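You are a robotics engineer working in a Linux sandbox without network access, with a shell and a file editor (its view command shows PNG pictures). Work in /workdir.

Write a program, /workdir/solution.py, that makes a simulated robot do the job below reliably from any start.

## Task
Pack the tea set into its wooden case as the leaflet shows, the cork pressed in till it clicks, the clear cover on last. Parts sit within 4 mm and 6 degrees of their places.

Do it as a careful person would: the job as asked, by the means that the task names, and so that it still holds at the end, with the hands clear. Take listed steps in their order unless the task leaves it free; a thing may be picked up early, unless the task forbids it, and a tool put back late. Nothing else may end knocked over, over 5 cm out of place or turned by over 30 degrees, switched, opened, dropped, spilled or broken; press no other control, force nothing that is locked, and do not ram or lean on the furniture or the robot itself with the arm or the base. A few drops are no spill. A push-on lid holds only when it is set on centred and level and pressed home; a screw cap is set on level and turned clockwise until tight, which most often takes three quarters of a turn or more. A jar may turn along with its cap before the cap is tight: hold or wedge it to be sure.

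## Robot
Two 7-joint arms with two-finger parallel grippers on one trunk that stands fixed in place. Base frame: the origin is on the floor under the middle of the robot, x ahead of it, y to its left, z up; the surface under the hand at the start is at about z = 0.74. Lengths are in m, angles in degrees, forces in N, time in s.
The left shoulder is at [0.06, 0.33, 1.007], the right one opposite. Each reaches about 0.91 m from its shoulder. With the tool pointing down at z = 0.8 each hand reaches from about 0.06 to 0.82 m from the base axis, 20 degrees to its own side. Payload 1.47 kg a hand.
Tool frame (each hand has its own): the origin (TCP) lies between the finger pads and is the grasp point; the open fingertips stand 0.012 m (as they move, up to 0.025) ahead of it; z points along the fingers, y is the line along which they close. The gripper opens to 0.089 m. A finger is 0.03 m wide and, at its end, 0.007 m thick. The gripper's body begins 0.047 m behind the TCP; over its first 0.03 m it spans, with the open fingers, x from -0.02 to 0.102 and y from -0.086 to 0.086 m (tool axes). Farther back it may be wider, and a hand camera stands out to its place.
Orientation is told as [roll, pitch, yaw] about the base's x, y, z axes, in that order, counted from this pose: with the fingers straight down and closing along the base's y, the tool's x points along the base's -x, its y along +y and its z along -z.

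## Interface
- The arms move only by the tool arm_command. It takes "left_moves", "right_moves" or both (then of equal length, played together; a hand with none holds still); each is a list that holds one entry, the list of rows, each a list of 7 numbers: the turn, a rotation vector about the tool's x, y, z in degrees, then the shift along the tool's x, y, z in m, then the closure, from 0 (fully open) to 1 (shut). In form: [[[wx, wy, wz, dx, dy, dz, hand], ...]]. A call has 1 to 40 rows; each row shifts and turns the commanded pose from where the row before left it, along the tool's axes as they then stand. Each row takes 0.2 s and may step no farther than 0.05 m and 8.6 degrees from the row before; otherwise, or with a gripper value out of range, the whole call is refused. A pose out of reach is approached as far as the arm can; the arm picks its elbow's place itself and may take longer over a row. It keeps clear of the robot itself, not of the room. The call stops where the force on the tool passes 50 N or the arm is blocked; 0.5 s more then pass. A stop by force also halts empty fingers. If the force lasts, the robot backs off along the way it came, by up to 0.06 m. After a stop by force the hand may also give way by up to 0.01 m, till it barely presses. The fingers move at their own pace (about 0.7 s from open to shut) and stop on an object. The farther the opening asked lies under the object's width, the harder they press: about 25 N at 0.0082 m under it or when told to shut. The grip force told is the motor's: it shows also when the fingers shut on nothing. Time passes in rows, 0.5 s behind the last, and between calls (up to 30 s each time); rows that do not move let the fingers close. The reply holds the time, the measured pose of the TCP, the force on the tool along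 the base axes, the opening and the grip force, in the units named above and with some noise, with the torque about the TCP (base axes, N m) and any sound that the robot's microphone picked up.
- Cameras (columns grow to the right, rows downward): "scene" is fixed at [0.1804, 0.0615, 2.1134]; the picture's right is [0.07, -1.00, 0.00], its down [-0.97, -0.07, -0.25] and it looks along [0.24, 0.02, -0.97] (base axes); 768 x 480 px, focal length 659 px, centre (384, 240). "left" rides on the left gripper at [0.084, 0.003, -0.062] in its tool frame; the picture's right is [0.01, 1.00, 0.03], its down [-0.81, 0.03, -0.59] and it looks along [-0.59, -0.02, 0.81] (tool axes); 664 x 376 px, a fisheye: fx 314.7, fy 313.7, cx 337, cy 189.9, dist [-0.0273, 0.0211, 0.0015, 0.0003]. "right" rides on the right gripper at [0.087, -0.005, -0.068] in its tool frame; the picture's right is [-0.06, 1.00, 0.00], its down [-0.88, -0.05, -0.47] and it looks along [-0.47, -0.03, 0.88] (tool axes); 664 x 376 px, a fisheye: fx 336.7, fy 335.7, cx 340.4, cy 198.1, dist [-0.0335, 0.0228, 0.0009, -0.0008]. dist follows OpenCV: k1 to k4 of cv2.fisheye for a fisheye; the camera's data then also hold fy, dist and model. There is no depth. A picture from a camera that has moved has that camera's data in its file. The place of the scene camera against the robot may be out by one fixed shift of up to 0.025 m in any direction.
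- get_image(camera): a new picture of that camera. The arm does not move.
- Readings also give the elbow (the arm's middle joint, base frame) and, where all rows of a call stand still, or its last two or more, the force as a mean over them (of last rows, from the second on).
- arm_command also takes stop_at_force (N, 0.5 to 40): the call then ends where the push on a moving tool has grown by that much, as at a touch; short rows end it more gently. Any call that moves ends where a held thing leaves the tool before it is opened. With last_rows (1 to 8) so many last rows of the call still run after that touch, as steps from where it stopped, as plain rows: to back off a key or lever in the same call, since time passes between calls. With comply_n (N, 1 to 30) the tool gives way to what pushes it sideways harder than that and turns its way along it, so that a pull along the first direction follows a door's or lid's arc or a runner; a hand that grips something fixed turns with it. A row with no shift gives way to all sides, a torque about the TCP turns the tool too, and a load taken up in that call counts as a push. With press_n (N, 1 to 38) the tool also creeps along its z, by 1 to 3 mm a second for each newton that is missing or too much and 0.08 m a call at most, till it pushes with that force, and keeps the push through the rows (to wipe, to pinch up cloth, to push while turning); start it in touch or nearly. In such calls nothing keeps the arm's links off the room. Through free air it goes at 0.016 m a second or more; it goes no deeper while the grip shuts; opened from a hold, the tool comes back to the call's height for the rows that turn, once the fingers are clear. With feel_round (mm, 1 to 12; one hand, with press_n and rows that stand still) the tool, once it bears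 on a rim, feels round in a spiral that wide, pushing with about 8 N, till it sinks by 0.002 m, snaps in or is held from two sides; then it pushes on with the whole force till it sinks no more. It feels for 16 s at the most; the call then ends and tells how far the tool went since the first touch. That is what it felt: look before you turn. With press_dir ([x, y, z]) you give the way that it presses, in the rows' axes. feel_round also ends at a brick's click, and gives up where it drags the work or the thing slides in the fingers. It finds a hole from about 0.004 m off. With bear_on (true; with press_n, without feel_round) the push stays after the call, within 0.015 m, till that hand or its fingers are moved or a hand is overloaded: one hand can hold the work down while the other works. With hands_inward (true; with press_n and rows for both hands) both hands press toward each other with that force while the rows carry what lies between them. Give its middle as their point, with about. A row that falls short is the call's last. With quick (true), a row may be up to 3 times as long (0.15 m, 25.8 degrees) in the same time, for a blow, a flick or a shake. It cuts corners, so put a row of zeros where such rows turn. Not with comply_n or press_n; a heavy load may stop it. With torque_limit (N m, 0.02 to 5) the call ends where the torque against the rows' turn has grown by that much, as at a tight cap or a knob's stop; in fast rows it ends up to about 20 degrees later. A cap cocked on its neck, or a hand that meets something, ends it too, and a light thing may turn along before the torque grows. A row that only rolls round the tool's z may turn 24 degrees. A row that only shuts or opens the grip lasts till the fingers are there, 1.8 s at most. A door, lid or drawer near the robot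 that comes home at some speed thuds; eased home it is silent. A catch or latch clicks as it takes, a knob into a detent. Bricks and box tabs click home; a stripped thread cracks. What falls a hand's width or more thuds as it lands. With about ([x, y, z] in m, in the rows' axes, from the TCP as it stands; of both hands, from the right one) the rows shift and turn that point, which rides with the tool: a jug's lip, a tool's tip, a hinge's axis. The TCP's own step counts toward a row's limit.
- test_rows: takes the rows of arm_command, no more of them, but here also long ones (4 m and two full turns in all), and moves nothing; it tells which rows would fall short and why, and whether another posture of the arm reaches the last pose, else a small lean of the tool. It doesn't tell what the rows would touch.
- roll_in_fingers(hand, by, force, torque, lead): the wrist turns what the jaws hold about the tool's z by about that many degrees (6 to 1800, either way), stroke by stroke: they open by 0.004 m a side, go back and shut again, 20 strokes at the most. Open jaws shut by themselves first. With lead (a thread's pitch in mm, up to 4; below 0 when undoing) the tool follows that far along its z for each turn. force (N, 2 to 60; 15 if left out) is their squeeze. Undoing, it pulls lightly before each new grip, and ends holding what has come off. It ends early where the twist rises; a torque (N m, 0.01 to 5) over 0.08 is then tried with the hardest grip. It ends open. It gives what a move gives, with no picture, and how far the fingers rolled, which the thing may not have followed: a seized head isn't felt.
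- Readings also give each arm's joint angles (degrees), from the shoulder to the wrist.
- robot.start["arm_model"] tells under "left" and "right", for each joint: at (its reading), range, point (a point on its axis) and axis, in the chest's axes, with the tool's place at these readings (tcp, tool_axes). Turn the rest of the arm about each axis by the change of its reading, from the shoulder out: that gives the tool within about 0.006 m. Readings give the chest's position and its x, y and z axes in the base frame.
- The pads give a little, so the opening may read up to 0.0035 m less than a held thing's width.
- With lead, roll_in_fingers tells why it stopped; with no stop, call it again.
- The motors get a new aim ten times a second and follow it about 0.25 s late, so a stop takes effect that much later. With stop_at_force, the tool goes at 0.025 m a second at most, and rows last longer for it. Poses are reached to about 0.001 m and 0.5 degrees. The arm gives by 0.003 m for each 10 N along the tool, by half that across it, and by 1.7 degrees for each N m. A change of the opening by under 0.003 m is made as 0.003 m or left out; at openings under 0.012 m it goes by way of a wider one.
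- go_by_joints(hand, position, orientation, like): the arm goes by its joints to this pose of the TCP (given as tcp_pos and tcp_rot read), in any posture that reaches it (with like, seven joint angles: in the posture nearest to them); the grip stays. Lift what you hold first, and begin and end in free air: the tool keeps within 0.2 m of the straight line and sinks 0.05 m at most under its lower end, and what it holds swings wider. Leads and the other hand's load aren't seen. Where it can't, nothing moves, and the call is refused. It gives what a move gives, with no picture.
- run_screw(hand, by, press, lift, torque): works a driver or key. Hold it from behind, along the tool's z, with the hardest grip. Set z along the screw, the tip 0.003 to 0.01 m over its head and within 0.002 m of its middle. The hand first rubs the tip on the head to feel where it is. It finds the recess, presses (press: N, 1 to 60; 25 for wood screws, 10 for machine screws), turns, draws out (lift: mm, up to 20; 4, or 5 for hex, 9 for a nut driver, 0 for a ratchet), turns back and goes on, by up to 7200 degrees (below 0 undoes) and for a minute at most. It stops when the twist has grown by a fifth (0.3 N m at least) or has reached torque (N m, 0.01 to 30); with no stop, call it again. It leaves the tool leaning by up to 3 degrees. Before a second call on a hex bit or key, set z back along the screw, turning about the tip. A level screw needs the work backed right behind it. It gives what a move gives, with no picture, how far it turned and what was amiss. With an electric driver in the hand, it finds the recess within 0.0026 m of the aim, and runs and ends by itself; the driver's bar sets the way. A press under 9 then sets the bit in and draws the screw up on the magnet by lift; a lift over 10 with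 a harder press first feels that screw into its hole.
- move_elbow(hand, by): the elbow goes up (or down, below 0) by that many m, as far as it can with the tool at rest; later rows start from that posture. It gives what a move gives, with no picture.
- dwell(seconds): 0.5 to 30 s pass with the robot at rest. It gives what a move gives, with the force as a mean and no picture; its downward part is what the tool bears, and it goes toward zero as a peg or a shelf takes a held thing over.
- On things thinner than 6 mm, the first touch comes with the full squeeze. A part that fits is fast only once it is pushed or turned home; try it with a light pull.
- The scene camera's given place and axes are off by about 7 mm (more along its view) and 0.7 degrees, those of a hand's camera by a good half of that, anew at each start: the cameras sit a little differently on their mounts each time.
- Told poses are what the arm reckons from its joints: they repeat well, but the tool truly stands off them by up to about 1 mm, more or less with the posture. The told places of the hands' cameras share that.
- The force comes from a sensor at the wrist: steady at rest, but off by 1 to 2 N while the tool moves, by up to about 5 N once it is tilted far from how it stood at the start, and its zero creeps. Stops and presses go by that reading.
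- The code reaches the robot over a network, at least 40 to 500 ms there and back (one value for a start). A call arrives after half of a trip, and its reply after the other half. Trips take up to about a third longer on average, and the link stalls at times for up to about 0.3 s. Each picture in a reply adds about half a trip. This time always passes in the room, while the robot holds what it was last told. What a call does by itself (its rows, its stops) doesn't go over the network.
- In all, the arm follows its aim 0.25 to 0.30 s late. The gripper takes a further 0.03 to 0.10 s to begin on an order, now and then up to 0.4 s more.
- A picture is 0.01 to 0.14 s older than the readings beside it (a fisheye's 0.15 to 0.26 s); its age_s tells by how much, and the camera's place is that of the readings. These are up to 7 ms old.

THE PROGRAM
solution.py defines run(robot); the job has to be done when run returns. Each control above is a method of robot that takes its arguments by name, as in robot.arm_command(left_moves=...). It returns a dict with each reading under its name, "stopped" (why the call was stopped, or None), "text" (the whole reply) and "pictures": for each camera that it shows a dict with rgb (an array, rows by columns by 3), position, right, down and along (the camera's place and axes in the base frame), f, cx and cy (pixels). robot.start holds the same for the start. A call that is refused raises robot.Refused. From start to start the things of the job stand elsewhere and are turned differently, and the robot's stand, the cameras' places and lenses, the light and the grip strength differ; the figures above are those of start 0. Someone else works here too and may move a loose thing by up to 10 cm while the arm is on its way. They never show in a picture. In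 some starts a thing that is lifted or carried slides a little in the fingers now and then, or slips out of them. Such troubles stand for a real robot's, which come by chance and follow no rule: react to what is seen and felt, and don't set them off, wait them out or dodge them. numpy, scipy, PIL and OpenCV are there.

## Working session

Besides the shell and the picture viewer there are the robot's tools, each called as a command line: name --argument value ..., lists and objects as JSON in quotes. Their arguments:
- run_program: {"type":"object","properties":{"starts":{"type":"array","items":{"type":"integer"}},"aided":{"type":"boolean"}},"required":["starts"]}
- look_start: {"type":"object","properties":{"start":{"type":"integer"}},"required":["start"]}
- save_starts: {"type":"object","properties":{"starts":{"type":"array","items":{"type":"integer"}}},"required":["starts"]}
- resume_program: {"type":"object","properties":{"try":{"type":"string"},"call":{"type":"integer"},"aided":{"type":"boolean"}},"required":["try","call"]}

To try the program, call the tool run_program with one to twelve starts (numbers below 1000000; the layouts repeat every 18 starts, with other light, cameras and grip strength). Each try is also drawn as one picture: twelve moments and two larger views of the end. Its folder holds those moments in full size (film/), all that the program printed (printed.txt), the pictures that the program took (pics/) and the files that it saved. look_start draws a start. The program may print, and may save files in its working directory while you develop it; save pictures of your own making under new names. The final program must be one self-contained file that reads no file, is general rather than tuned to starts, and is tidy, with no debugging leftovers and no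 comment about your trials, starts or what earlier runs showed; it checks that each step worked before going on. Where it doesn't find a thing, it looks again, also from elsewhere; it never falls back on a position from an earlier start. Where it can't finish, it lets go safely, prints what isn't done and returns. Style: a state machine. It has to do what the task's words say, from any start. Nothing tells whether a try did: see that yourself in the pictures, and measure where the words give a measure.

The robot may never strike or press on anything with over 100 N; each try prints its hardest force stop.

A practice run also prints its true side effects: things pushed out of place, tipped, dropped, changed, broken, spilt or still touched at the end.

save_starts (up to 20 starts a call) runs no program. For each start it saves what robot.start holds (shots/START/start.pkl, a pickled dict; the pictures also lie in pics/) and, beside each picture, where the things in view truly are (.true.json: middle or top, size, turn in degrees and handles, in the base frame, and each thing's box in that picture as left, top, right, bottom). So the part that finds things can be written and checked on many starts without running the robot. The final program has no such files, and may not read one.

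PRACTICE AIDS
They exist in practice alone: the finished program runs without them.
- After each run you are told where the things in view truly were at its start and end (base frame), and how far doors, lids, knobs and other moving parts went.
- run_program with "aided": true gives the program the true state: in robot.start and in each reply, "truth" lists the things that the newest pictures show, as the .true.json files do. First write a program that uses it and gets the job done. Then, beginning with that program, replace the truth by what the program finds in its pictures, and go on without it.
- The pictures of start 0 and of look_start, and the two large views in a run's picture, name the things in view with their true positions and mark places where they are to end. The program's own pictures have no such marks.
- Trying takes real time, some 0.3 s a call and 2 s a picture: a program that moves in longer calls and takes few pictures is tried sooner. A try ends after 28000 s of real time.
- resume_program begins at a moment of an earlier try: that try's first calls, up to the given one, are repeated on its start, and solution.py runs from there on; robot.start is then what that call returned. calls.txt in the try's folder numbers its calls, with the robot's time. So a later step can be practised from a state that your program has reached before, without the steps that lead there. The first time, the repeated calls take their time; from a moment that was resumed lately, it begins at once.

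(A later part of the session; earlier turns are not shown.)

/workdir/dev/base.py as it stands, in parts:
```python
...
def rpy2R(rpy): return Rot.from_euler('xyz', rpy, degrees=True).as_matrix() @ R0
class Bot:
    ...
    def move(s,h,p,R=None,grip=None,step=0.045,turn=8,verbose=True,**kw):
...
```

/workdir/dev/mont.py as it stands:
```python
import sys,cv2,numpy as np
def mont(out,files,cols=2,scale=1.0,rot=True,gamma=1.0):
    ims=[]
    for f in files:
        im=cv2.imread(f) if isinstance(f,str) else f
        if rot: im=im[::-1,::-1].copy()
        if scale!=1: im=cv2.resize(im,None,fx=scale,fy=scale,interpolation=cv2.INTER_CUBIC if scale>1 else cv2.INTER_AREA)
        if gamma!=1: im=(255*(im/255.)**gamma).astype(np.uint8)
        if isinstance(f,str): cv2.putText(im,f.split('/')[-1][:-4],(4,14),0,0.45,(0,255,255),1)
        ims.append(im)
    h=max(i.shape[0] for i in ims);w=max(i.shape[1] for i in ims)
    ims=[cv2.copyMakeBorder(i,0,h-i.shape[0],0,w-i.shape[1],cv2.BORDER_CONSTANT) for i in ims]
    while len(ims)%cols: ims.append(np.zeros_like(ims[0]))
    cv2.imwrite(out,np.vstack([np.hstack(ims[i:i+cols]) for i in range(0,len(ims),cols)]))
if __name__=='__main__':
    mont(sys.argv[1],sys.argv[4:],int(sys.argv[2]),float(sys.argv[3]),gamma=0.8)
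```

View /workdir/my/a.png

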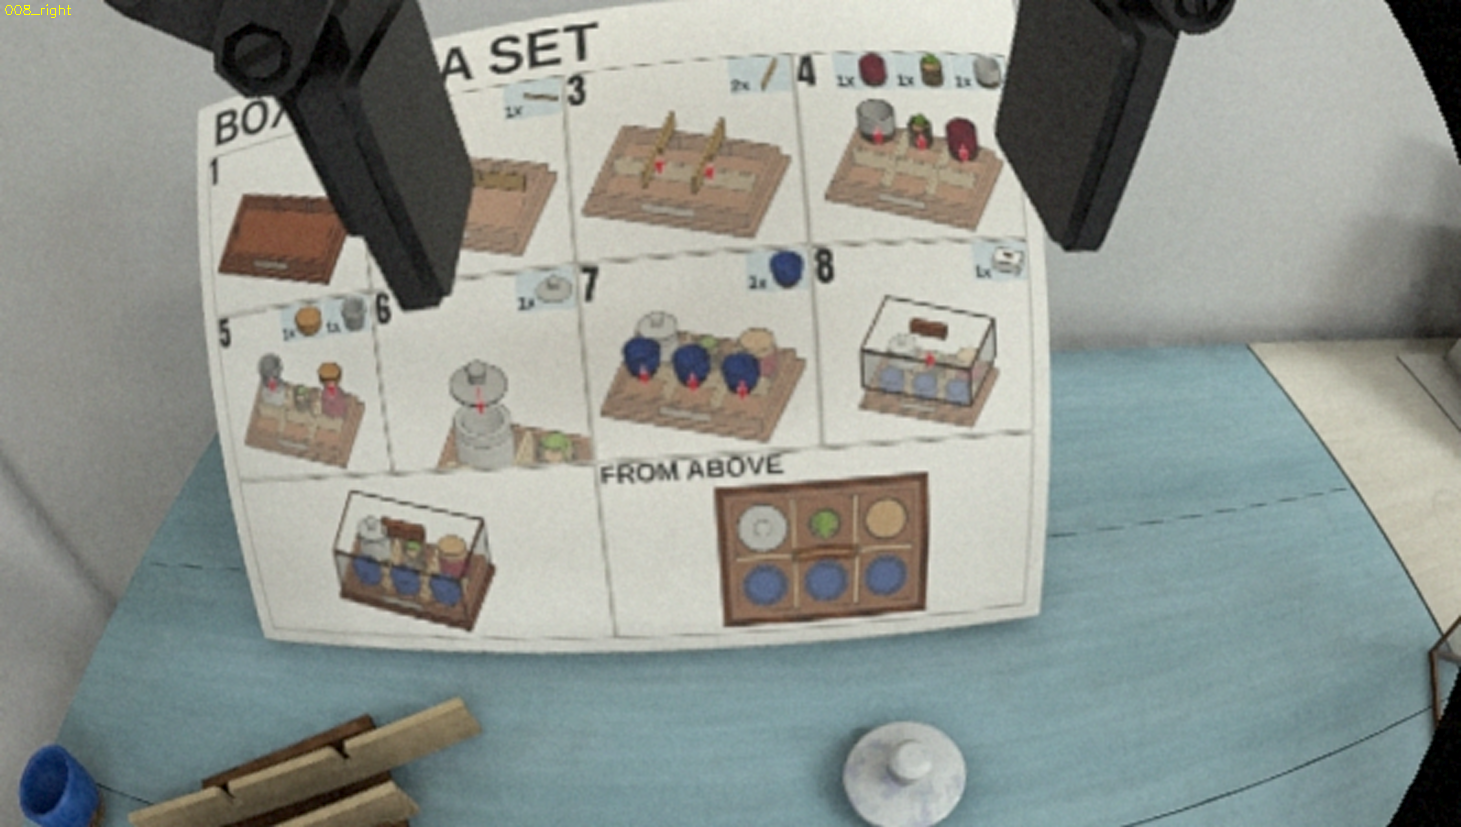

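View /workdir/my/b.png

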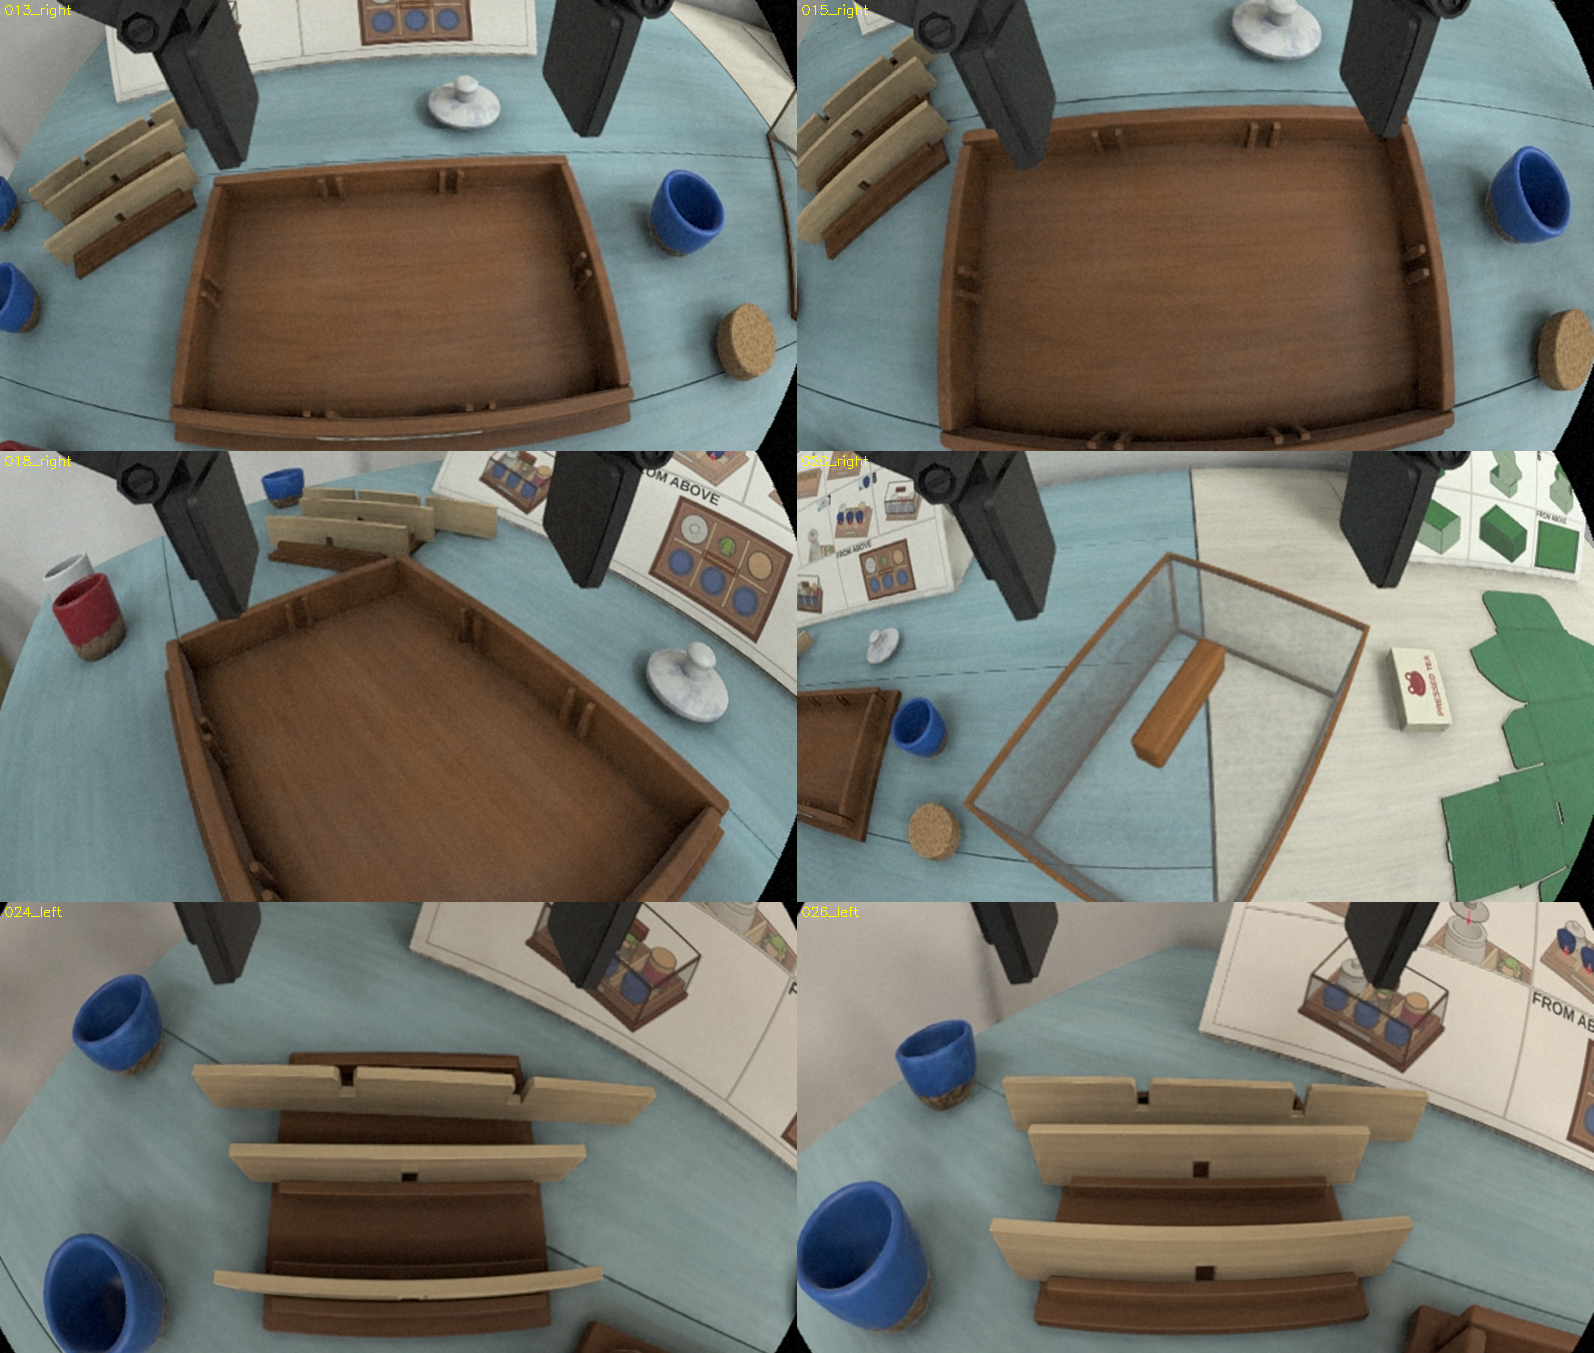

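```bash
cd /workdir; P=runs/003_start15/pics; python3 - <<'EOF'
import sys; sys.path.insert(0,'dev')
from mont import *
P='runs/003_start15/pics/'
fs=['032_left','036_left','039_left','045_right','050_right','055_right','060_right']
ims=[cv2.imread(P+f+'.png')[40:250,230:440] for f in fs]
mont('my/a.png',ims,4,1.8,gamma=0.8)
EOF
python3 dev/mont.py my/b.png 1 1.8 $P/028_left.png
```

```text
(no output)
```

View /workdir/my/a.png

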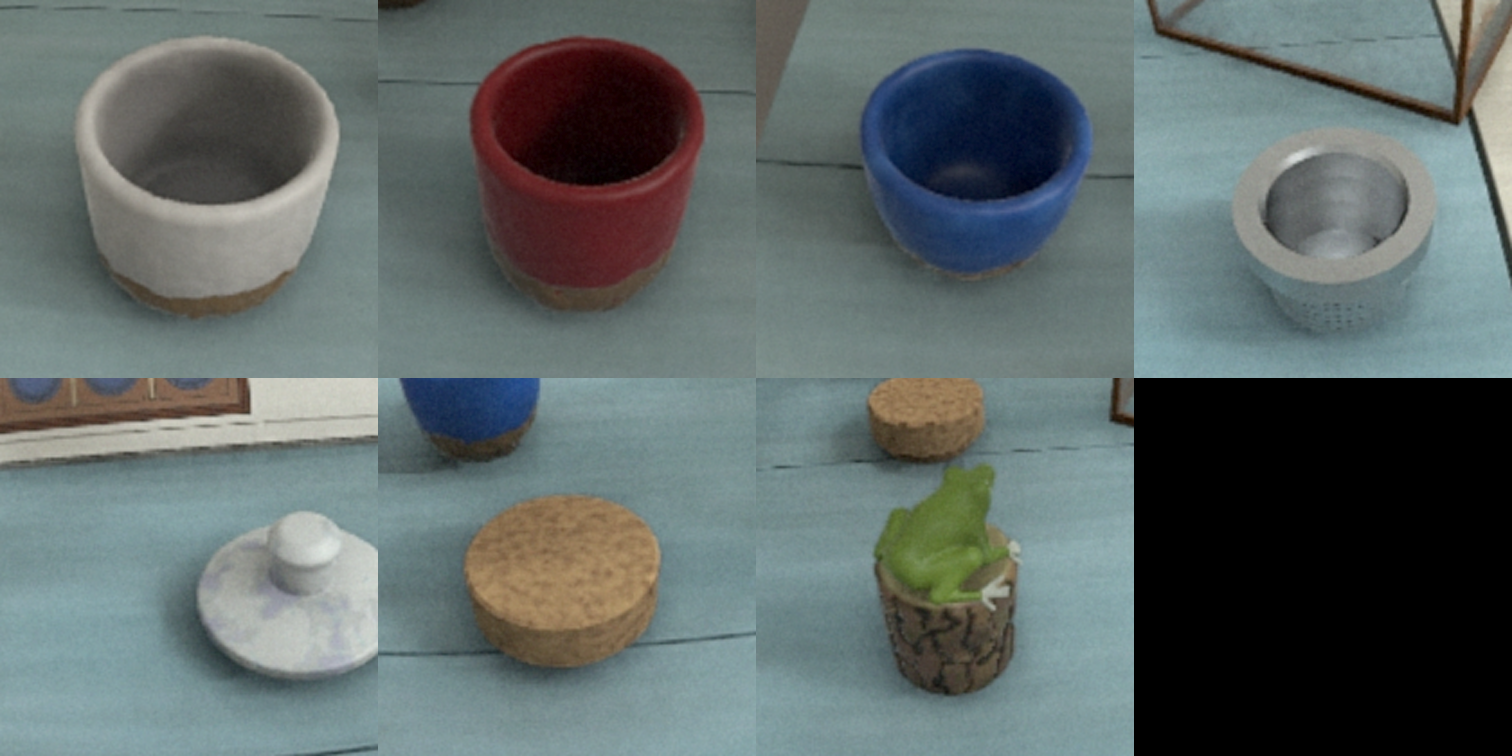

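View /workdir/my/b.png

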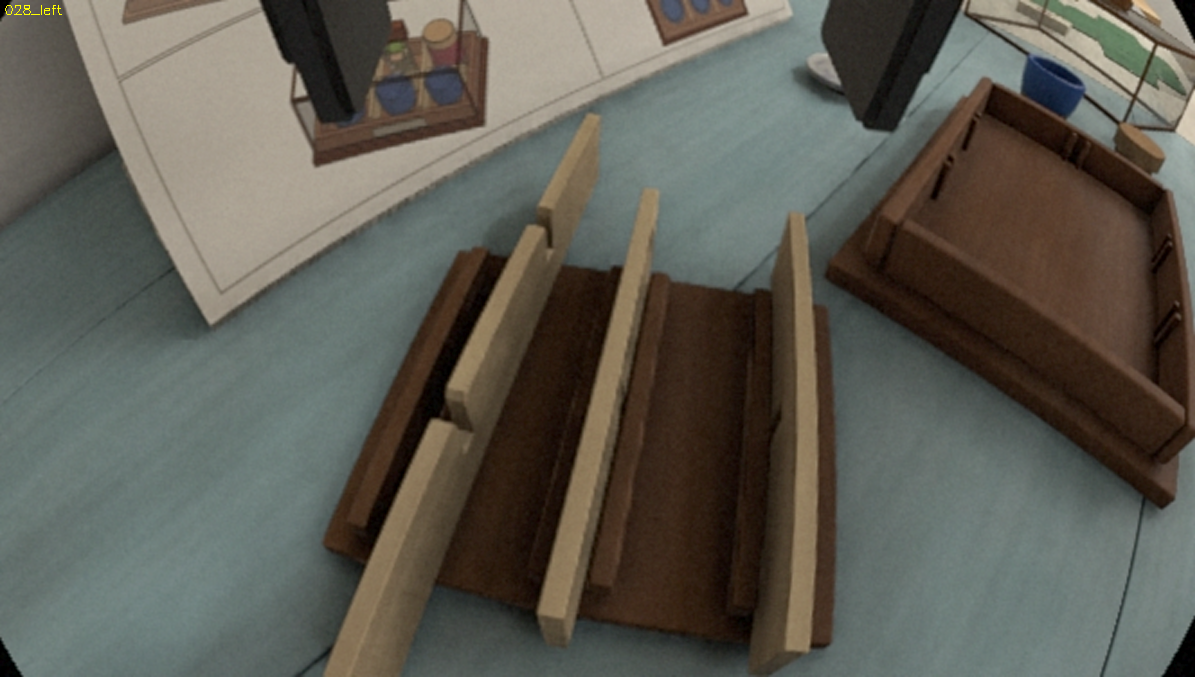

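save_starts --starts '[18,19,20,21,22,23,24,25,26,27,28,29,30,31,32,33,34,35,36,54]'

```text
shots/18: start.pkl, pics/000_scene.true.json, pics/000_right.true.json, pics/000_left.true.json
shots/19: start.pkl, pics/000_scene.true.json, pics/000_right.true.json, pics/000_left.true.json
shots/20: start.pkl, pics/000_scene.true.json, pics/000_right.true.json, pics/000_left.true.json
shots/21: start.pkl, pics/000_scene.true.json, pics/000_right.true.json, pics/000_left.true.json
shots/22: start.pkl, pics/000_scene.true.json, pics/000_right.true.json, pics/000_left.true.json
shots/23: start.pkl, pics/000_scene.true.json, pics/000_right.true.json, pics/000_left.true.json
shots/24: start.pkl, pics/000_scene.true.json, pics/000_right.true.json, pics/000_left.true.json
shots/25: start.pkl, pics/000_scene.true.json, pics/000_right.true.json, pics/000_left.true.json
shots/26: start.pkl, pics/000_scene.true.json, pics/000_right.true.json, pics/000_left.true.json
shots/27: start.pkl, pics/000_scene.true.json, pics/000_right.true.json, pics/000_left.true.json
shots/28: start.pkl, pics/000_scene.true.json, pics/000_right.true.json, pics/000_left.true.json
shots/29: start.pkl, pics/000_scene.true.json, pics/000_right.true.json, pics/000_left.true.json
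shots/30: start.pkl, pics/000_scene.true.json, pics/000_right.true.json, pics/000_left.true.json
shots/31: start.pkl, pics/000_scene.true.json, pics/000_right.true.json, pics/000_left.true.json
shots/32: start.pkl, pics/000_scene.true.json, pics/000_right.true.json, pics/000_left.true.json
shots/33: start.pkl, pics/000_scene.true.json, pics/000_right.true.json, pics/000_left.true.json
shots/34: start.pkl, pics/000_scene.true.json, pics/000_right.true.json, pics/000_left.true.json
shots/35: start.pkl, pics/000_scene.true.json, pics/000_right.true.json, pics/000_left.true.json
shots/36: start.pkl, pics/000_scene.true.json, pics/000_right.true.json, pics/000_left.true.json
shots/54: start.pkl, pics/000_scene.true.json, pics/000_right.true.json, pics/000_left.true.json
```

```bash
cd /workdir; python3 -c "
import json,pickle,numpy as np
for i in [0,18,36,54,1,19,4,22,15,33]:
    t=json.load(open(f'shots/{i}/pics/000_scene.true.json'))['things']
    s=pickle.load(open(f'shots/{i}/start.pkl','rb'))
    d={a['name']:a for a in t}
    f=lambda n:(d[n]['centre'][:2],d[n]['yaw']) if n in d else None
    print(i,len(t),'case',f('tea set case'),d['tea set case']['size'][0],d['tea set case']['foot_top_z'][0],'cov',f('clear cover'),'rest',f('divider rest'),'frog',f('tea frog'),'tilt',max(a['tilt'] for a in t), s['left_tcp_pos'])
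import collections
S=collections.defaultdict(list)
for i in list(range(37))+[54]:
    t=json.load(open(f'shots/{i}/pics/000_scene.true.json'))['things']
    d={a['name']:a for a in t}
    s=d['tea set case']['size'][0]/0.23
    for a in t: S[a['name']].append(np.r_[a['size'],a['foot_top_z'][0]-d['tea set case']['foot_top_z'][0]]/s*1000)
    if max(a['tilt'] for a in t)>0: print('tilt',i)
for k,v in S.items(): print(k,len(v),np.mean(v,0).round(2),np.std(v,0).round(2))
import sys; sys.path.insert(0,'dev')
from base import *
for h in ['left','right']:
  A=[]
  for i in list(range(37))+[54]:
    s=pickle.load(open(f'shots/{i}/start.pkl','rb'));p=s['pictures'][h];R=rpy2R(s[h+'_tcp_rot'])
    A.append(np.r_[R.T@(p['position']-s[h+'_tcp_pos']),R.T@p['along'],R.T@p['right'],p['f'],p['cx'],p['cy']])
  A=np.array(A);np.set_printoptions(suppress=True,precision=4,linewidth=200);print(h);print(A.mean(0));print(A.min(0));print(A.max(0))
"
```

```text
0 15 case ([0.607, 0.131], -97.0) 0.218 0.74 cov ([0.63, -0.137], -81.0) rest ([0.664, 0.41], -83.0) frog ([0.431, 0.023], -156.0) tilt 0 [0.5025, 0.4114, 1.0115]
18 15 case ([0.607, 0.131], -97.0) 0.218 0.74 cov ([0.63, -0.137], -81.0) rest ([0.664, 0.41], -83.0) frog ([0.431, 0.023], -156.0) tilt 0 [0.3815, 0.3826, 1.0707]
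36 15 case ([0.607, 0.131], -97.0) 0.218 0.74 cov ([0.63, -0.137], -81.0) rest ([0.664, 0.41], -83.0) frog ([0.431, 0.023], -156.0) tilt 0 [0.4452, 0.4134, 1.033]
54 15 case ([0.607, 0.131], -97.0) 0.218 0.74 cov ([0.63, -0.137], -81.0) rest ([0.664, 0.41], -83.0) frog ([0.431, 0.023], -156.0) tilt 0 [0.4562, 0.4141, 0.9891]
1 15 case ([0.515, 0.319], -77.0) 0.248 0.735 cov ([0.65, 0.081], -76.0) rest ([0.492, 0.591], -81.0) frog ([0.414, -0.054], -57.0) tilt 0 [0.3075, 0.4529, 0.9918]
19 15 case ([0.515, 0.319], -77.0) 0.248 0.735 cov ([0.65, 0.081], -76.0) rest ([0.492, 0.591], -81.0) frog ([0.414, -0.054], -57.0) tilt 0 [0.3823, 0.4711, 1.0095]
4 15 case ([0.473, 0.282], -74.0) 0.238 0.746 cov ([0.634, -0.128], 11.0) rest ([0.385, 0.519], -61.0) frog ([0.313, 0.347], -109.0) tilt 0 [0.4137, 0.4465, 1.08]
22 16 case ([0.473, 0.282], -74.0) 0.238 0.746 cov ([0.634, -0.128], 11.0) rest ([0.385, 0.518], -61.0) frog ([0.313, 0.347], -109.0) tilt 0 [0.284, 0.4017, 1.013]
15 16 case ([0.504, 0.142], -93.0) 0.231 0.742 cov ([0.484, -0.272], -34.0) rest ([0.613, 0.348], -62.0) frog ([0.324, -0.067], 39.0) tilt 0 [0.3551, 0.4633, 1.0908]
33 14 case ([0.504, 0.142], -93.0) 0.231 0.742 cov ([0.484, -0.272], -34.0) rest None frog ([0.324, -0.067], 39.0) tilt 0 [0.3726, 0.5214, 1.0897]
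long divider 38 [194.89   5.05  27.95   6.04] [0.38 0.25 0.29 0.42]
short divider 76 [127.81   5.05  27.95   6.04] [0.3  0.25 0.29 0.42]
small blue cup 114 [50.75 50.75 41.9   0.  ] [0.22 0.22 0.32 0.  ]
white brewing mug 38 [54.84 54.84 46.03  0.  ] [0.26 0.26 0.35 0.  ]
steel infuser 38 [52.51 52.51 39.94  0.11] [0.33 0.33 0.27 0.32]
white mug lid 38 [5.192e+01 5.192e+01 3.081e+01 5.000e-02] [0.25 0.25 0.27 0.21]
small red caddy 38 [48.63 48.63 49.95  0.  ] [0.22 0.22 0.31 0.  ]
tea frog 38 [33.94 33.94 54.14  0.  ] [0.28 0.28 0.32 0.  ]
clear cover 38 [2.2040e+02 1.5332e+02 1.1301e+02 1.0000e-01] [0.53 0.34 0.31 0.29]
cork stopper 38 [46.03 46.03 22.05  0.  ] [0.35 0.35 0.28 0.  ]
tea set case 38 [230.   163.02  30.97   0.  ] [0.   0.45 0.29 0.  ]
divider rest 36 [109.97 124.98  14.01   0.  ] [0.34 0.35 0.32 0.  ]
leaflet 12 [425.12 195.35 268.23   0.  ] [21.7   9.97 13.69  0.  ]
tea brick 3 [75.67 46.72 16.45  0.  ] [0.49 0.08 0.17 0.  ]
left
[  0.0913   0.0017  -0.0645  -0.5165  -0.0032   0.8533   0.0159   0.9974   0.0132 336.1974 332.1526 188.7026]
[  0.0855  -0.0059  -0.0679  -0.5906  -0.0655   0.8068  -0.0926   0.9936  -0.0807 306.9    312.1    179.1   ]
[  0.0964   0.0066  -0.0613  -0.4417   0.0674   0.8961   0.1131   0.9999   0.0972 358.9    351.9    199.3   ]
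right
[  0.0903  -0.0001  -0.064   -0.5192   0.0022   0.8522   0.0117   0.9972   0.0055 340.4789 330.9421 190.8395]
[  0.0857  -0.006   -0.0674  -0.587   -0.07     0.8084  -0.0805   0.994   -0.0967 311.3    312.1    176.7   ]
[  0.0957   0.0063  -0.058   -0.4438   0.0628   0.8948   0.1025   0.9997   0.0941 369.4    351.5    199.3   ]
```

```bash
cd /workdir; cat dev/base.py > solution.py; cat >> solution.py <<'EOF'
import time
def look_at(b,h,target,dist,pitch,yaw,roll=0,off=0.15):
    pic=b.r.start['pictures'][h]
    p0=np.array(b.r.start[h+'_tcp_pos']);Ra=rpy2R(b.r.start[h+'_tcp_rot'])
    c=Ra.T@(pic['position']-p0); al=Ra.T@pic['along']; dn=Ra.T@pic['down']
    al=al-off*dn; al/=np.linalg.norm(al)
    R=rpy2R([roll,pitch,yaw])
    p=np.array(target)-R@(c+al*dist)
    b.move(h,p,R)
    b.last=b.r.dwell(seconds=0.5)
    r=b.r.get_image(camera=h)
    return r
def run(robot):
    b=Bot(robot)
    T={}
    for a in robot.start['truth']: T.setdefault(a['name'],a)
    c=np.array(T['tea set case']['centre'])
    h='right'
    def show(tag,r): print(tag,r['t'],r[h+'_tcp_pos'],r[h+'_tcp_rot'],r[h+'_force'],r[h+'_grip_width'],r[h+'_grasp_force'])
    b.move(h,[0.5,0.1,0.88],rpy2R([0,0,0]));show('move',b.last)
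    for k in range(2): show('dwell',robot.dwell(seconds=0.5))
    for k in range(2): show('zero',robot.arm_command(right_moves=[[[0]*7]]))
    for d in [0.0003,0.0003,0.0003,0.0003,-0.0003,-0.0003,-0.0003,-0.0003,0.001,0.001,-0.001,-0.001,0.02,-0.02,0.02,-0.02]:
        show('dy %g'%d,robot.arm_command(right_moves=[[[0,0,0,0,d,0,0]]]))
    for d in [0.04,-0.04,0.01,0.01,0.01,0.01,-0.04]:
        show('dz %g'%d,robot.arm_command(right_moves=[[[0,0,0,0,0,d,0]]]))
    b.last=robot.dwell(seconds=0.5)
    print(robot.test_rows(right_moves=[[[0,0,0,-0.3,0,0,0],[0,0,170,0.3,0,0,0]]]))
    print(robot.test_rows(right_moves=[[[0,0,0,0.05,0,0,0],[0,0,-170,0,0,0,0]]]))
    print(robot.test_rows(right_moves=[[[0,0,0,0.05,0,0,0]]]))
    t=time.time(); A=np.random.rand(500,500)
    for k in range(100): np.sin(A)
    print('cpu',time.time()-t)
    for h in ['right','left']:
        for (d,pi,ya,ro) in [(0.24,0,0,0),(0.2,20,0,0),(0.2,-25,0,0),(0.22,0,45,0),(0.22,0,90,0),(0.2,-30,90,0),(0.22,10,135,0),(0.22,0,-35,0),(0.3,0,0,15),(0.3,0,0,-15),(0.17,10,0,0)]:
            look_at(b,h,c,d,pi,ya*(1 if h=='right' else 1) ,ro,0.05)
        b.move(h,[0.36,0.12,0.83],rpy2R([0,0,0]))
        for g in [0,0.2,0.4,0.6,0.8,0.94,1.0]:
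            b.last=robot.arm_command(**{h+'_moves':[[[0]*6+[g]]*2]});show('grip %g'%g,b.last)
            robot.get_image(camera=h)
        if h=='right': b.move(h,[0.4,-0.2,1.05],rpy2R([0,0,0]),grip=0)
EOF
```

```text
(no output)
```

run_program --starts '[15]' --aided true

```text
start 15: the program ran to its end; ended at 117 s after 129 calls; force stops 0; side effects: none; picture: runs/005_start15/film.png
truly, at the start (base frame, m): long divider middle [0.645, 0.354, 0.762], turned -65.0 degrees; short divider middle [0.573, 0.327, 0.762], turned -62.0 degrees; short divider middle [0.613, 0.348, 0.762], turned 118.0 degrees; small blue cup middle [0.606, 0.514, 0.763], turned 46.0 degrees; small blue cup middle [0.504, 0.421, 0.763], turned 70.0 degrees; small blue cup middle [0.521, -0.042, 0.763], turned -61.0 degrees; white brewing mug middle [0.347, 0.476, 0.765], turned -10.0 degrees; steel infuser middle [0.287, -0.221, 0.762], turned 75.0 degrees; white mug lid middle [0.646, 0.078, 0.758], turned 90.0 degrees; small red caddy middle [0.382, 0.351, 0.767], turned 61.0 degrees; tea frog middle [0.324, -0.067, 0.77], turned 39.0 degrees; clear cover middle [0.484, -0.272, 0.799], turned -34.0 degrees; cork stopper middle [0.433, -0.067, 0.753], turned -130.0 degrees; tea set case middle [0.504, 0.142, 0.758], turned -93.0 degrees; divider rest middle [0.613, 0.348, 0.749], turned -62.0 degrees; leaflet middle [0.825, 0.196, 0.875], turned -93.0 degrees
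truly, at the end (base frame, m): long divider middle [0.645, 0.354, 0.762], turned -65.0 degrees; short divider middle [0.573, 0.327, 0.762], turned -62.0 degrees; short divider middle [0.613, 0.348, 0.762], turned 118.0 degrees; small blue cup middle [0.606, 0.514, 0.763], turned 46.0 degrees; small blue cup middle [0.504, 0.421, 0.763], turned 70.0 degrees; small blue cup middle [0.521, -0.042, 0.763], turned -61.0 degrees; white brewing mug middle [0.347, 0.476, 0.765], turned -10.0 degrees; steel infuser middle [0.287, -0.221, 0.762], turned 75.0 degrees; white mug lid middle [0.646, 0.078, 0.758], turned 90.0 degrees; small red caddy middle [0.382, 0.351, 0.767], turned 61.0 degrees; tea frog middle [0.324, -0.067, 0.77], turned 39.0 degrees; clear cover middle [0.484, -0.272, 0.799], turned -34.0 degrees; cork stopper middle [0.433, -0.067, 0.753], turned -130.0 degrees; tea set case middle [0.504, 0.142, 0.758], turned -93.0 degrees; divider rest middle [0.613, 0.348, 0.749], turned -62.0 degrees; tea brick middle [0.526, -0.475, 0.751], turned -9.0 degrees
truly, parts that move: green mailer left inner wall turns from 90 (shut) to 0 (open) degrees: -0 at the start, -0 to -0 on the way, -0 at the end
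.3] [0.3, 0.2, -0.1] 0.0709 0.0
grip 0.4 66.9 [0.36, 0.1201, 0.8296] [-0.1, 0.1, -0.3] [0.3, 0.3, -0.2] 0.0528 0.0
grip 0.6 68.5 [0.36, 0.1201, 0.8296] [-0.1, 0.1, -0.3] [0.3, 0.3, -0.1] 0.0359 0.1
grip 0.8 69.8 [0.36, 0.1201, 0.8296] [-0.1, 0.1, -0.3] [0.3, 0.3, -0.1] 0.0181 0.1
grip 0.94 71.2 [0.36, 0.1201, 0.8296] [-0.1, 0.1, -0.3] [0.3, 0.3, 0.0] 0.0061 0.1
grip 1 72.5 [0.36, 0.1201, 0.8296] [-0.1, 0.1, -0.3] [0.3, 0.3, 0.0] 0.0 22.3
right to [ 0.4  -0.2   1.05] err [ 0.4 -1.9 -0.6] [0.1 0.  0.2] None t 75.2 F [0.1, 0.4, 0.1] w 0.0887 []
left to [0.4986 0.1456 0.9105] err [-0.   0.2 -0.1] [ 0.1  0.2 -0. ] None t 77.6 F [0.4, 0.2, 0.2] w 0.0887 []
left to [0.5539 0.1444 0.8632] err [-0.4 -0.1 -0.3] [ 0.   0.2 -0.2] None t 80.2 F [-0.2, 0.5, -0.4] w 0.0887 []
left to [0.4649 0.1444 0.8677] err [ 0.5 -0.7 -0.8] [ 0.  -0.1  0.2] None t 83.4 F [0.4, 0.0, -0.1] w 0.0887 []
left to [0.5038 0.1461 0.8922] err [-22.2  -1.4 -14.7] [  5.71 -13.58 -24.98] None t 86.1 F [0.1, 0.2, -0.1] w 0.0887 []
left to [0.501  0.1448 0.8922] err [-19.4  -0.2 -14.3] [ 10.9  -10.98 -69.83] None t 88.2 F [0.1, 0.0, 0.1] w 0.0887 []
left to [0.5016 0.0935 0.8639] err [-20.   51.1  14. ] [-15.2    7.48 -70.41] None t 90.2 F [0.2, 0.1, 0.0] w 0.0887 []
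left to [0.4835 0.1583 0.8897] err [ -1.9 -13.7 -11.8] [  27.49   -9.25 -112.98] None t 92.2 F [0.2, 0.0, 0.0] w 0.0887 []
left to [0.508  0.1429 0.8922] err [ 0.3  1.  -0.2] [0.34 0.13 0.2 ] None t 95.7 F [-0.4, -0.4, -0.2] w 0.0887 []
left to [0.4742 0.0934 0.9596] err [-0.3  0.7  0.1] [-0.1  0.1 -0.2] None t 98.5 F [0.3, 0.1, -0.4] w 0.0887 []
left to [0.4742 0.2007 0.9568] err [-0.3  0.  -0. ] [-0.4  0.1 -0.1] None t 101.1 F [-0.1, -0.4, 0.4] w 0.0887 []
left to [0.5421 0.1436 0.8412] err [ 0.3 -0.8  0.2] [ 0.   0.1 -0.3] None t 103.9 F [0.0, 0.1, 0.3] w 0.0887 []
left to [0.36 0.12 0.83] err [0.2 0.2 0.1] [-0.1 -0.1  0.3] None t 107.4 F [0.2, -0.1, 0.3] w 0.0887 []
grip 0 108.4 [0.3604, 0.1199, 0.83] [-0.1, 0.0, 0.3] [0.1, -0.2, 0.3] 0.0887 0.1
grip 0.2 109.8 [0.3604, 0.1199, 0.83] [-0.1, 0.0, 0.3] [0.1, -0.2, 0.2] 0.0709 0.0
grip 0.4 111.2 [0.3604, 0.1199, 0.83] [-0.1, 0.0, 0.3] [0.1, -0.2, 0.2] 0.0528 0.0
grip 0.6 112.5 [0.3604, 0.1199, 0.83] [-0.1, 0.0, 0.3] [0.0, -0.2, 0.3] 0.0359 0.0
grip 0.8 113.9 [0.3604, 0.1199, 0.83] [-0.1, 0.0, 0.3] [0.0, -0.1, 0.2] 0.0181 0.0
grip 0.94 115.2 [0.3604, 0.1199, 0.83] [-0.1, 0.0, 0.3] [0.0, -0.2, 0.3] 0.0061 0.1
grip 1 116.6 [0.3604, 0.1199, 0.83] [-0.1, 0.0, 0.3] [0.1, -0.2, 0.3] 0.0 22.1
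```

```bash
cd /workdir; head -46 runs/005_start15/printed.txt | cut -c1-700; ls runs/005_start15/pics/*.png | xargs -n1 basename | tr '\n' ' '
```

```text
right to [0.5  0.1  0.88] err [ 0.4  0.1 -0.6] [-0.1  0.   0. ] None t 1.4 F [0.1, 0.0, -0.2] w 0.0887 []
move 1.4 [0.5004, 0.1001, 0.8794] [-0.1, 0.0, 0.0] [0.1, 0.0, -0.2] 0.0887 0.0
dwell 2.5 [0.5002, 0.1, 0.8801] [0.0, 0.0, -0.1] [0.0, 0.0, 0.0] 0.0887 0.0
dwell 3.5 [0.5002, 0.1001, 0.88] [0.0, 0.0, -0.1] [0.0, 0.0, 0.0] 0.0887 0.0
zero 4.4 [0.5002, 0.1001, 0.8801] [0.0, 0.0, -0.1] [0.0, 0.1, 0.0] 0.0887 0.2
zero 5.2 [0.5002, 0.1001, 0.8801] [0.0, 0.0, -0.1] [0.1, 0.1, 0.0] 0.0887 0.0
dy 0.0003 6.0 [0.5, 0.1011, 0.8801] [0.0, 0.0, -0.1] [0.0, 0.2, 0.0] 0.0887 0.1
dy 0.0003 6.9 [0.5001, 0.1011, 0.88] [0.0, 0.0, -0.1] [0.1, 0.2, 0.1] 0.0887 0.0
dy 0.0003 7.7 [0.5001, 0.1011, 0.8801] [0.0, 0.0, -0.1] [0.0, 0.2, 0.0] 0.0887 0.0
dy 0.0003 8.5 [0.5001, 0.1011, 0.8801] [0.0, 0.0, -0.1] [0.0, 0.1, -0.1] 0.0887 0.0
dy -0.0003 9.4 [0.5001, 0.1011, 0.8801] [0.0, 0.0, -0.1] [0.0, 0.1, 0.0] 0.0887 0.0
dy -0.0003 10.2 [0.5001, 0.1011, 0.8801] [0.0, 0.0, -0.1] [0.0, 0.2, 0.0] 0.0887 0.0
dy -0.0003 11.0 [0.5001, 0.1011, 0.8801] [0.0, 0.0, -0.1] [0.0, 0.3, -0.1] 0.0887 0.0
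dy -0.0003 11.9 [0.5002, 0.1, 0.8802] [0.0, 0.0, -0.1] [-0.1, 0.2, -0.1] 0.0887 0.1
dy 0.001 12.7 [0.5, 0.1008, 0.8801] [0.0, 0.0, -0.1] [0.0, 0.3, 0.0] 0.0887 0.1
dy 0.001 13.6 [0.5, 0.102, 0.88] [0.0, 0.0, -0.1] [-0.2, 0.1, 0.0] 0.0887 0.2
dy -0.001 14.4 [0.5002, 0.1009, 0.88] [0.0, 0.0, -0.1] [-0.1, 0.2, 0.0] 0.0887 0.1
dy -0.001 15.2 [0.5004, 0.0998, 0.88] [0.0, 0.0, -0.1] [0.1, 0.1, 0.0] 0.0887 0.0
dy 0.02 16.1 [0.5, 0.1202, 0.8803] [-0.1, 0.0, -0.1] [0.2, 0.1, 0.1] 0.0887 0.0
dy -0.02 16.9 [0.4998, 0.1009, 0.8801] [0.1, 0.0, 0.0] [-0.1, 0.3, 0.0] 0.0887 0.0
dy 0.02 17.7 [0.5004, 0.12, 0.8804] [0.0, 0.0, -0.1] [0.3, 0.4, -0.1] 0.0887 0.0
dy -0.02 18.6 [0.4998, 0.1007, 0.88] [0.1, 0.0, 0.0] [-0.2, 0.4, -0.2] 0.0887 0.1
dz 0.04 19.5 [0.4999, 0.0999, 0.8397] [-0.1, 0.0, -0.1] [-0.2, 0.2, -0.3] 0.0887 0.1
dz -0.04 20.4 [0.4998, 0.1002, 0.8799] [0.0, 0.0, 0.0] [0.2, 0.1, 0.0] 0.0887 0.2
dz 0.01 21.2 [0.5, 0.1006, 0.8704] [0.0, 0.0, 0.0] [0.1, 0.3, 0.0] 0.0887 0.1
dz 0.01 22.1 [0.4994, 0.1008, 0.86] [0.0, 0.0, -0.1] [-0.1, 0.3, -0.1] 0.0887 0.1
dz 0.01 22.9 [0.4999, 0.0999, 0.8505] [0.0, 0.0, -0.1] [0.1, 0.1, 0.0] 0.0887 0.0
dz 0.01 23.7 [0.4999, 0.1003, 0.84] [0.0, 0.0, -0.1] [-0.1, 0.1, 0.1] 0.0887 0.0
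dz -0.04 24.6 [0.4996, 0.0996, 0.8796] [0.0, 0.0, -0.1] [-0.1, -0.1, -0.5] 0.0887 0.0
{'stopped': None, 'text': 'right hand would fall short: row 1, 2 (row 1: the arm is stretched; short by 0.17 m and 0.0 degrees; another posture of the arm reaches the last pose)', 'right hand would fall short': 'row 1, 2 (row 1: the arm is stretched; short by 0.17 m and 0.0 degrees; another posture of the arm reaches the last pose)', 'truth': [{'name': 'long divider', 'centre': [0.645, 0.354, 0.762], 'size': [0.196, 0.005, 0.028], 'yaw': -65.0, 'tilt': 0, 'foot_top_z': [0.748, 0.776]}, {'name': 'short divider', 'centre': [0.573, 0.327, 0.762], 'size': [0.129, 0.005, 0.028], 'yaw': -62.0, 'tilt': 0, 'foot_top_z': [0.748, 0.776]}, {'name': 'short divider', 'centre': [0.613, 0.348, 0.762], 'siz
{'stopped': None, 'text': 'right hand would fall short: row 2 (row 2: joint 7 at its end (1 is at the shoulder); short by 0.0 m and 87.0 degrees; another posture of the arm reaches the last pose)', 'right hand would fall short': 'row 2 (row 2: joint 7 at its end (1 is at the shoulder); short by 0.0 m and 87.0 degrees; another posture of the arm reaches the last pose)', 'truth': [{'name': 'long divider', 'centre': [0.645, 0.354, 0.762], 'size': [0.196, 0.005, 0.028], 'yaw': -65.0, 'tilt': 0, 'foot_top_z': [0.748, 0.776]}, {'name': 'short divider', 'centre': [0.573, 0.327, 0.762], 'size': [0.129, 0.005, 0.028], 'yaw': -62.0, 'tilt': 0, 'foot_top_z': [0.748, 0.776]}, {'name': 'short divider', '
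{'stopped': None, 'text': 'every row is in reach', 'every row is in reach': '', 'truth': [{'name': 'long divider', 'centre': [0.645, 0.354, 0.762], 'size': [0.196, 0.005, 0.028], 'yaw': -65.0, 'tilt': 0, 'foot_top_z': [0.748, 0.776]}, {'name': 'short divider', 'centre': [0.573, 0.327, 0.762], 'size': [0.129, 0.005, 0.028], 'yaw': -62.0, 'tilt': 0, 'foot_top_z': [0.748, 0.776]}, {'name': 'short divider', 'centre': [0.613, 0.348, 0.762], 'size': [0.129, 0.005, 0.028], 'yaw': 118.0, 'tilt': 0, 'foot_top_z': [0.748, 0.776]}, {'name': 'small blue cup', 'centre': [0.606, 0.514, 0.763], 'size': [0.051, 0.051, 0.042], 'yaw': 46.0, 'tilt': 0, 'foot_top_z': [0.742, 0.784]}, {'name': 'small blue cup', 
cpu 0.2581329345703125
right to [0.468  0.1325 0.9038] err [-0.  -0.5  0.1] [-0.  -0.1 -0.1] None t 27.1 F [0.1, 0.3, -0.2] w 0.0887 []
right to [0.5273 0.1333 0.868 ] err [-5.1  0.7  2.8] [ 0.1  -1.7   0.17] None t 29.7 F [0.0, 0.4, -0.3] w 0.0887 []
right to [0.4427 0.1333 0.8523] err [ 0.4  0.1 -0.3] [-0.27 -0.1   0.37] None t 33.7 F [0.1, 0.2, -0.1] w 0.0887 []
right to [0.4922 0.1173 0.8866] err [-0.1 -0.2 -0.2] [ 0.43  0.28 -0.3 ] None t 37.0 F [0.0, 0.4, -0.1] w 0.0887 []
right to [0.5131 0.1161 0.8866] err [-8.9  1.2 -0.6] [ -0.18   0.13 -16.3 ] None t 40.6 F [0.0, 0.4, -0.1] w 0.0887 []
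right to [0.5127 0.0727 0.8466] err [-7.9 41.4 37.5] [-27.99   4.05 -14.91] None t 43.6 F [0.1, 0.3, -0.1] w 0.0887 []
right to [0.5127 0.1462 0.8891] err [ -7.9 -32.2  -5.1] [ 11.87   3.47 -60.1 ] None t 45.6 F [0.2, 0.3, -0.1] w 0.0887 []
right to [0.4776 0.1494 0.8866] err [-0.   0.  -0.5] [-0.2  -0.11 -0.5 ] None t 50.2 F [-0.1, 0.5, -0.2] w 0.0887 []
right to [0.4376 0.0804 0.946 ] err [ 0.  -0.3  0.5] [-0.  -0.   0.3] None t 53.1 F [0.5, 0.3, 0.1] w 0.0887 []
right to [0.4376 0.1827 0.9516] err [ 0.  -0.3 -0.5] [ 0.   0.3 -0.2] None t 56.1 F [-0.1, 0.7, 0.0] w 0.0887 []
right to [0.5184 0.134  0.8423] err [0.4 0.5 0.5] [-0.2  -0.2   0.13] None t 58.9 F [0.1, 0.2, -0.3] w 0.0887 []
right to [0.36 0.12 0.83] err [ 0.6  0.2 -0.4] [-0.1  0.1 -0.3] None t 62.4 F [0.1, 0.4, 0.0] w 0.0887 []
grip 0 64.2 [0.36, 0.1201, 0.8296] [-0.1, 0.1, -0.3] [0.3, 0.2, -0.2] 0.0887 0.0
000_left.png 000_right.png 000_scene.png 040_right.png 043_right.png 047_right.png 050_right.png 054_right.png 057_right.png 061_right.png 064_right.png 068_right.png 071_right.png 075_right.png 079_right.png 081_right.png 083_right.png 085_right.png 088_right.png 090_right.png 092_right.png 097_left.png 101_left.png 104_left.png 108_left.png 111_left.png 114_left.png 118_left.png 121_left.png 125_left.png 128_left.png 132_left.png 135_left.png 138_left.png 140_left.png 142_left.png 144_left.png 146_left.png 149_left.png 
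```

```bash
cd /workdir; cat > dev/off.py <<'EOF'
import numpy as np, cv2, json, pickle, glob, sys
from scipy.spatial.transform import Rotation as Rot
from scipy.optimize import least_squares
np.set_printoptions(suppress=True,precision=4,linewidth=200)
R0 = np.diag([-1.0, 1.0, -1.0])
def rpy2R(rpy): return Rot.from_euler('xyz', rpy, degrees=True).as_matrix() @ R0
def ortho(M):
    u,_,v=np.linalg.svd(M); return u@v
def loadpic(f):
    d=json.load(open(f[:-4]+'.json')); d={k:(np.array(v) if isinstance(v,list) else v) for k,v in d.items()}
    d['rgb']=cv2.imread(f)[:,:,::-1].copy(); d['file']=f; return d
def camT(p):
    T=np.eye(4); T[:3,:3]=ortho(np.c_[p['right'],p['down'],p['along']]); T[:3,3]=p['position']; return T
def X6(x):
    T=np.eye(4); T[:3,:3]=Rot.from_rotvec(x[3:6]).as_matrix(); T[:3,3]=x[:3]; return T
def proj(p,T,P):
    Q=(P-T[:3,3])@T[:3,:3]; r=np.hypot(Q[...,0],Q[...,1])+1e-12; th=np.arctan2(r,Q[...,2]); k=p['dist']; t2=th*th
    td=th*(1+t2*(k[0]+t2*(k[1]+t2*(k[2]+t2*k[3]))))
    return np.stack([p['f']*td*Q[...,0]/r+p['cx']-0.5,p['fy']*td*Q[...,1]/r+p['cy']-0.5],-1)
def rays(p,uv):
    x=(uv[...,0]+0.5-p['cx'])/p['f'];y=(uv[...,1]+0.5-p['cy'])/p['fy'];td=np.hypot(x,y)+1e-12;th=td.copy();k=p['dist']
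    for _ in range(12):
        t2=th*th; th=td/(1+t2*(k[0]+t2*(k[1]+t2*(k[2]+t2*k[3]))))
    return np.stack([np.sin(th)*x/td,np.sin(th)*y/td,np.cos(th)],-1)
def mount(start,h):
    s=pickle.load(open(f'/workdir/shots/{start}/start.pkl','rb')); T=np.eye(4);T[:3,:3]=rpy2R(s[h+'_tcp_rot']);T[:3,3]=s[h+'_tcp_pos']
    return np.linalg.inv(T)@camT(s['pictures'][h])
EOF
cat > dev/ba.py <<'EOF'
from off import *
def ba(files,verbose=True):
    P=[loadpic(f) for f in files]; Ts=[camT(p) for p in P]
    sift=cv2.SIFT_create(3000,contrastThreshold=0.015,enable_precise_upscale=True)
    K=[sift.detectAndCompute(cv2.cvtColor(p['rgb'],cv2.COLOR_RGB2GRAY),None) for p in P]
    M=[]
    for i in range(len(P)):
        for j in range(i):
            m=cv2.BFMatcher().knnMatch(K[i][1],K[j][1],k=2)
            for a,b in m:
                if a.distance<0.7*b.distance:
                    u=K[i][0][a.queryIdx].pt;v=K[j][0][a.trainIdx].pt
                    if np.hypot(u[0]-v[0],u[1]-v[1])>8 and np.linalg.norm(Ts[i][:3,3]-Ts[j][:3,3])>0.02: M.append((i,j,*u,*v))
    M=np.array(M);I=M[:,0].astype(int);J=M[:,1].astype(int)
    def res(x,free=False,intr=False):
        p=dict(P[0])
        if intr: p['f']=p['f']*(1+x[6]);p['fy']=p['fy']*(1+x[6]);p['cx']+=x[7]*300;p['cy']+=x[8]*300
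        T=np.array([t@X6(x[:6])@(X6(x[9+6*k:15+6*k]) if free else np.eye(4)) for k,t in enumerate(Ts)])
        a=np.einsum('nij,nj->ni',T[I,:3,:3],rays(p,M[:,2:4]));b=np.einsum('nij,nj->ni',T[J,:3,:3],rays(p,M[:,4:6]))
        t=T[I,:3,3]-T[J,:3,3];t/=np.linalg.norm(t,axis=1)[:,None]
        e=np.einsum('ni,ni->n',np.cross(a,b),t)/np.sqrt((np.cross(t,a)**2).sum(1)+(np.cross(t,b)**2).sum(1))*p['f']
        pri=[x[:3]/0.004*0.2,x[3:6]/0.007*0.2,x[6:9]/0.02*0.2]
        if free: pri.append((x[9:].reshape(-1,6)/np.r_[[0.0004]*3,[0.001]*3]).ravel()*0.2)
        return np.r_[e,np.concatenate(pri)]
    x=np.zeros(9)
    x=least_squares(res,x,loss='cauchy',f_scale=2,x_scale=0.001).x
    ok=np.abs(res(x)[:len(M)])<2.5;M=M[ok];I=I[ok];J=J[ok]
    out=[]
    for free,intr in [(0,0),(0,1),(1,0),(1,1)]:
        x0=np.r_[x,np.zeros(6*len(P))] if free else x
        r=least_squares(res,x0,loss='soft_l1',f_scale=0.3,x_scale=0.001,args=(free,intr))
        print(free,intr,len(M),'t mm',r.x[:3]*1000,'rot',np.degrees(r.x[3:6]),'intr',r.x[6:9]*[100,300,300],'mad',np.median(np.abs(r.fun[:len(M)])))
        if free and not intr: print((r.x[9:].reshape(-1,6)*np.r_[[1000]*3,[57.3]*3]).std(0))
        out.append(r.x)
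    return out
if __name__=='__main__':
    D='/workdir/runs/005_start15/pics/'
    for h in ['right','left']:
        fs=sorted(glob.glob(D+'*'+h+'.png'))[:13]+sorted(glob.glob('/workdir/runs/003_start15/pics/*'+h+'.png'))[3:9]
        o=ba(fs); pickle.dump((fs,o),open(f'/workdir/my/ba15_{h}.pkl','wb'))
EOF
cd dev; time python3 ba.py
```

```text
0 0 3706 t mm [ 6.2227  0.4467 -0.5638] rot [0.1405 0.1405 0.5328] intr [0. 0. 0.] mad 0.3823556981980658
0 1 3706 t mm [ 6.2886  0.4808 -1.0061] rot [0.0768 0.1838 0.531 ] intr [0.1284 0.316  0.3745] mad 0.38098817703564886
1 0 3706 t mm [ 6.3179  0.0856 -0.0337] rot [0.1472 0.1774 0.4782] intr [-0.  0.  0.] mad 0.2456541924799609
[0.4629 0.3009 0.6868 0.0988 0.0715 0.0607]
1 1 3706 t mm [ 6.4631  0.2871 -0.3024] rot [0.0452 0.5233 0.4815] intr [0.1268 2.2338 0.818 ] mad 0.24124550211100937
0 0 1607 t mm [ 2.4494 -1.7551  5.6636] rot [ 0.1909  0.3384 -0.1898] intr [0. 0. 0.] mad 0.3578247903685375
0 1 1607 t mm [ 2.4726 -1.8213  5.3411] rot [ 0.1112  0.2865 -0.1834] intr [ 0.1441 -0.242   0.3483] mad 0.3550954347157824
1 0 1607 t mm [ 3.0362 -1.2847  5.5382] rot [ 0.2485  0.2506 -0.1989] intr [ 0. -0. -0.] mad 0.31259095412307425
[0.4106 0.4045 0.365  0.0647 0.0741 0.1126]
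1 1 1607 t mm [ 2.9053 -1.2217  5.3094] rot [ 0.1204  0.1518 -0.2044] intr [ 0.0485 -0.6865  0.7768] mad 0.3158306023228072
real	0m20.158s
user	0m33.135s
sys	0m0.367s
```

```bash
cd /workdir; P=runs/005_start15/pics; python3 - <<'EOF'
import sys; sys.path.insert(0,'dev')
from mont import *
P='runs/005_start15/pics/'
mont('my/a.png',[P+f+'.png' for f in ['079_right','083_right','088_right','092_right','135_left','140_left']],2,1.15,gamma=0.55)
EOF
```

```text
(no output)
```

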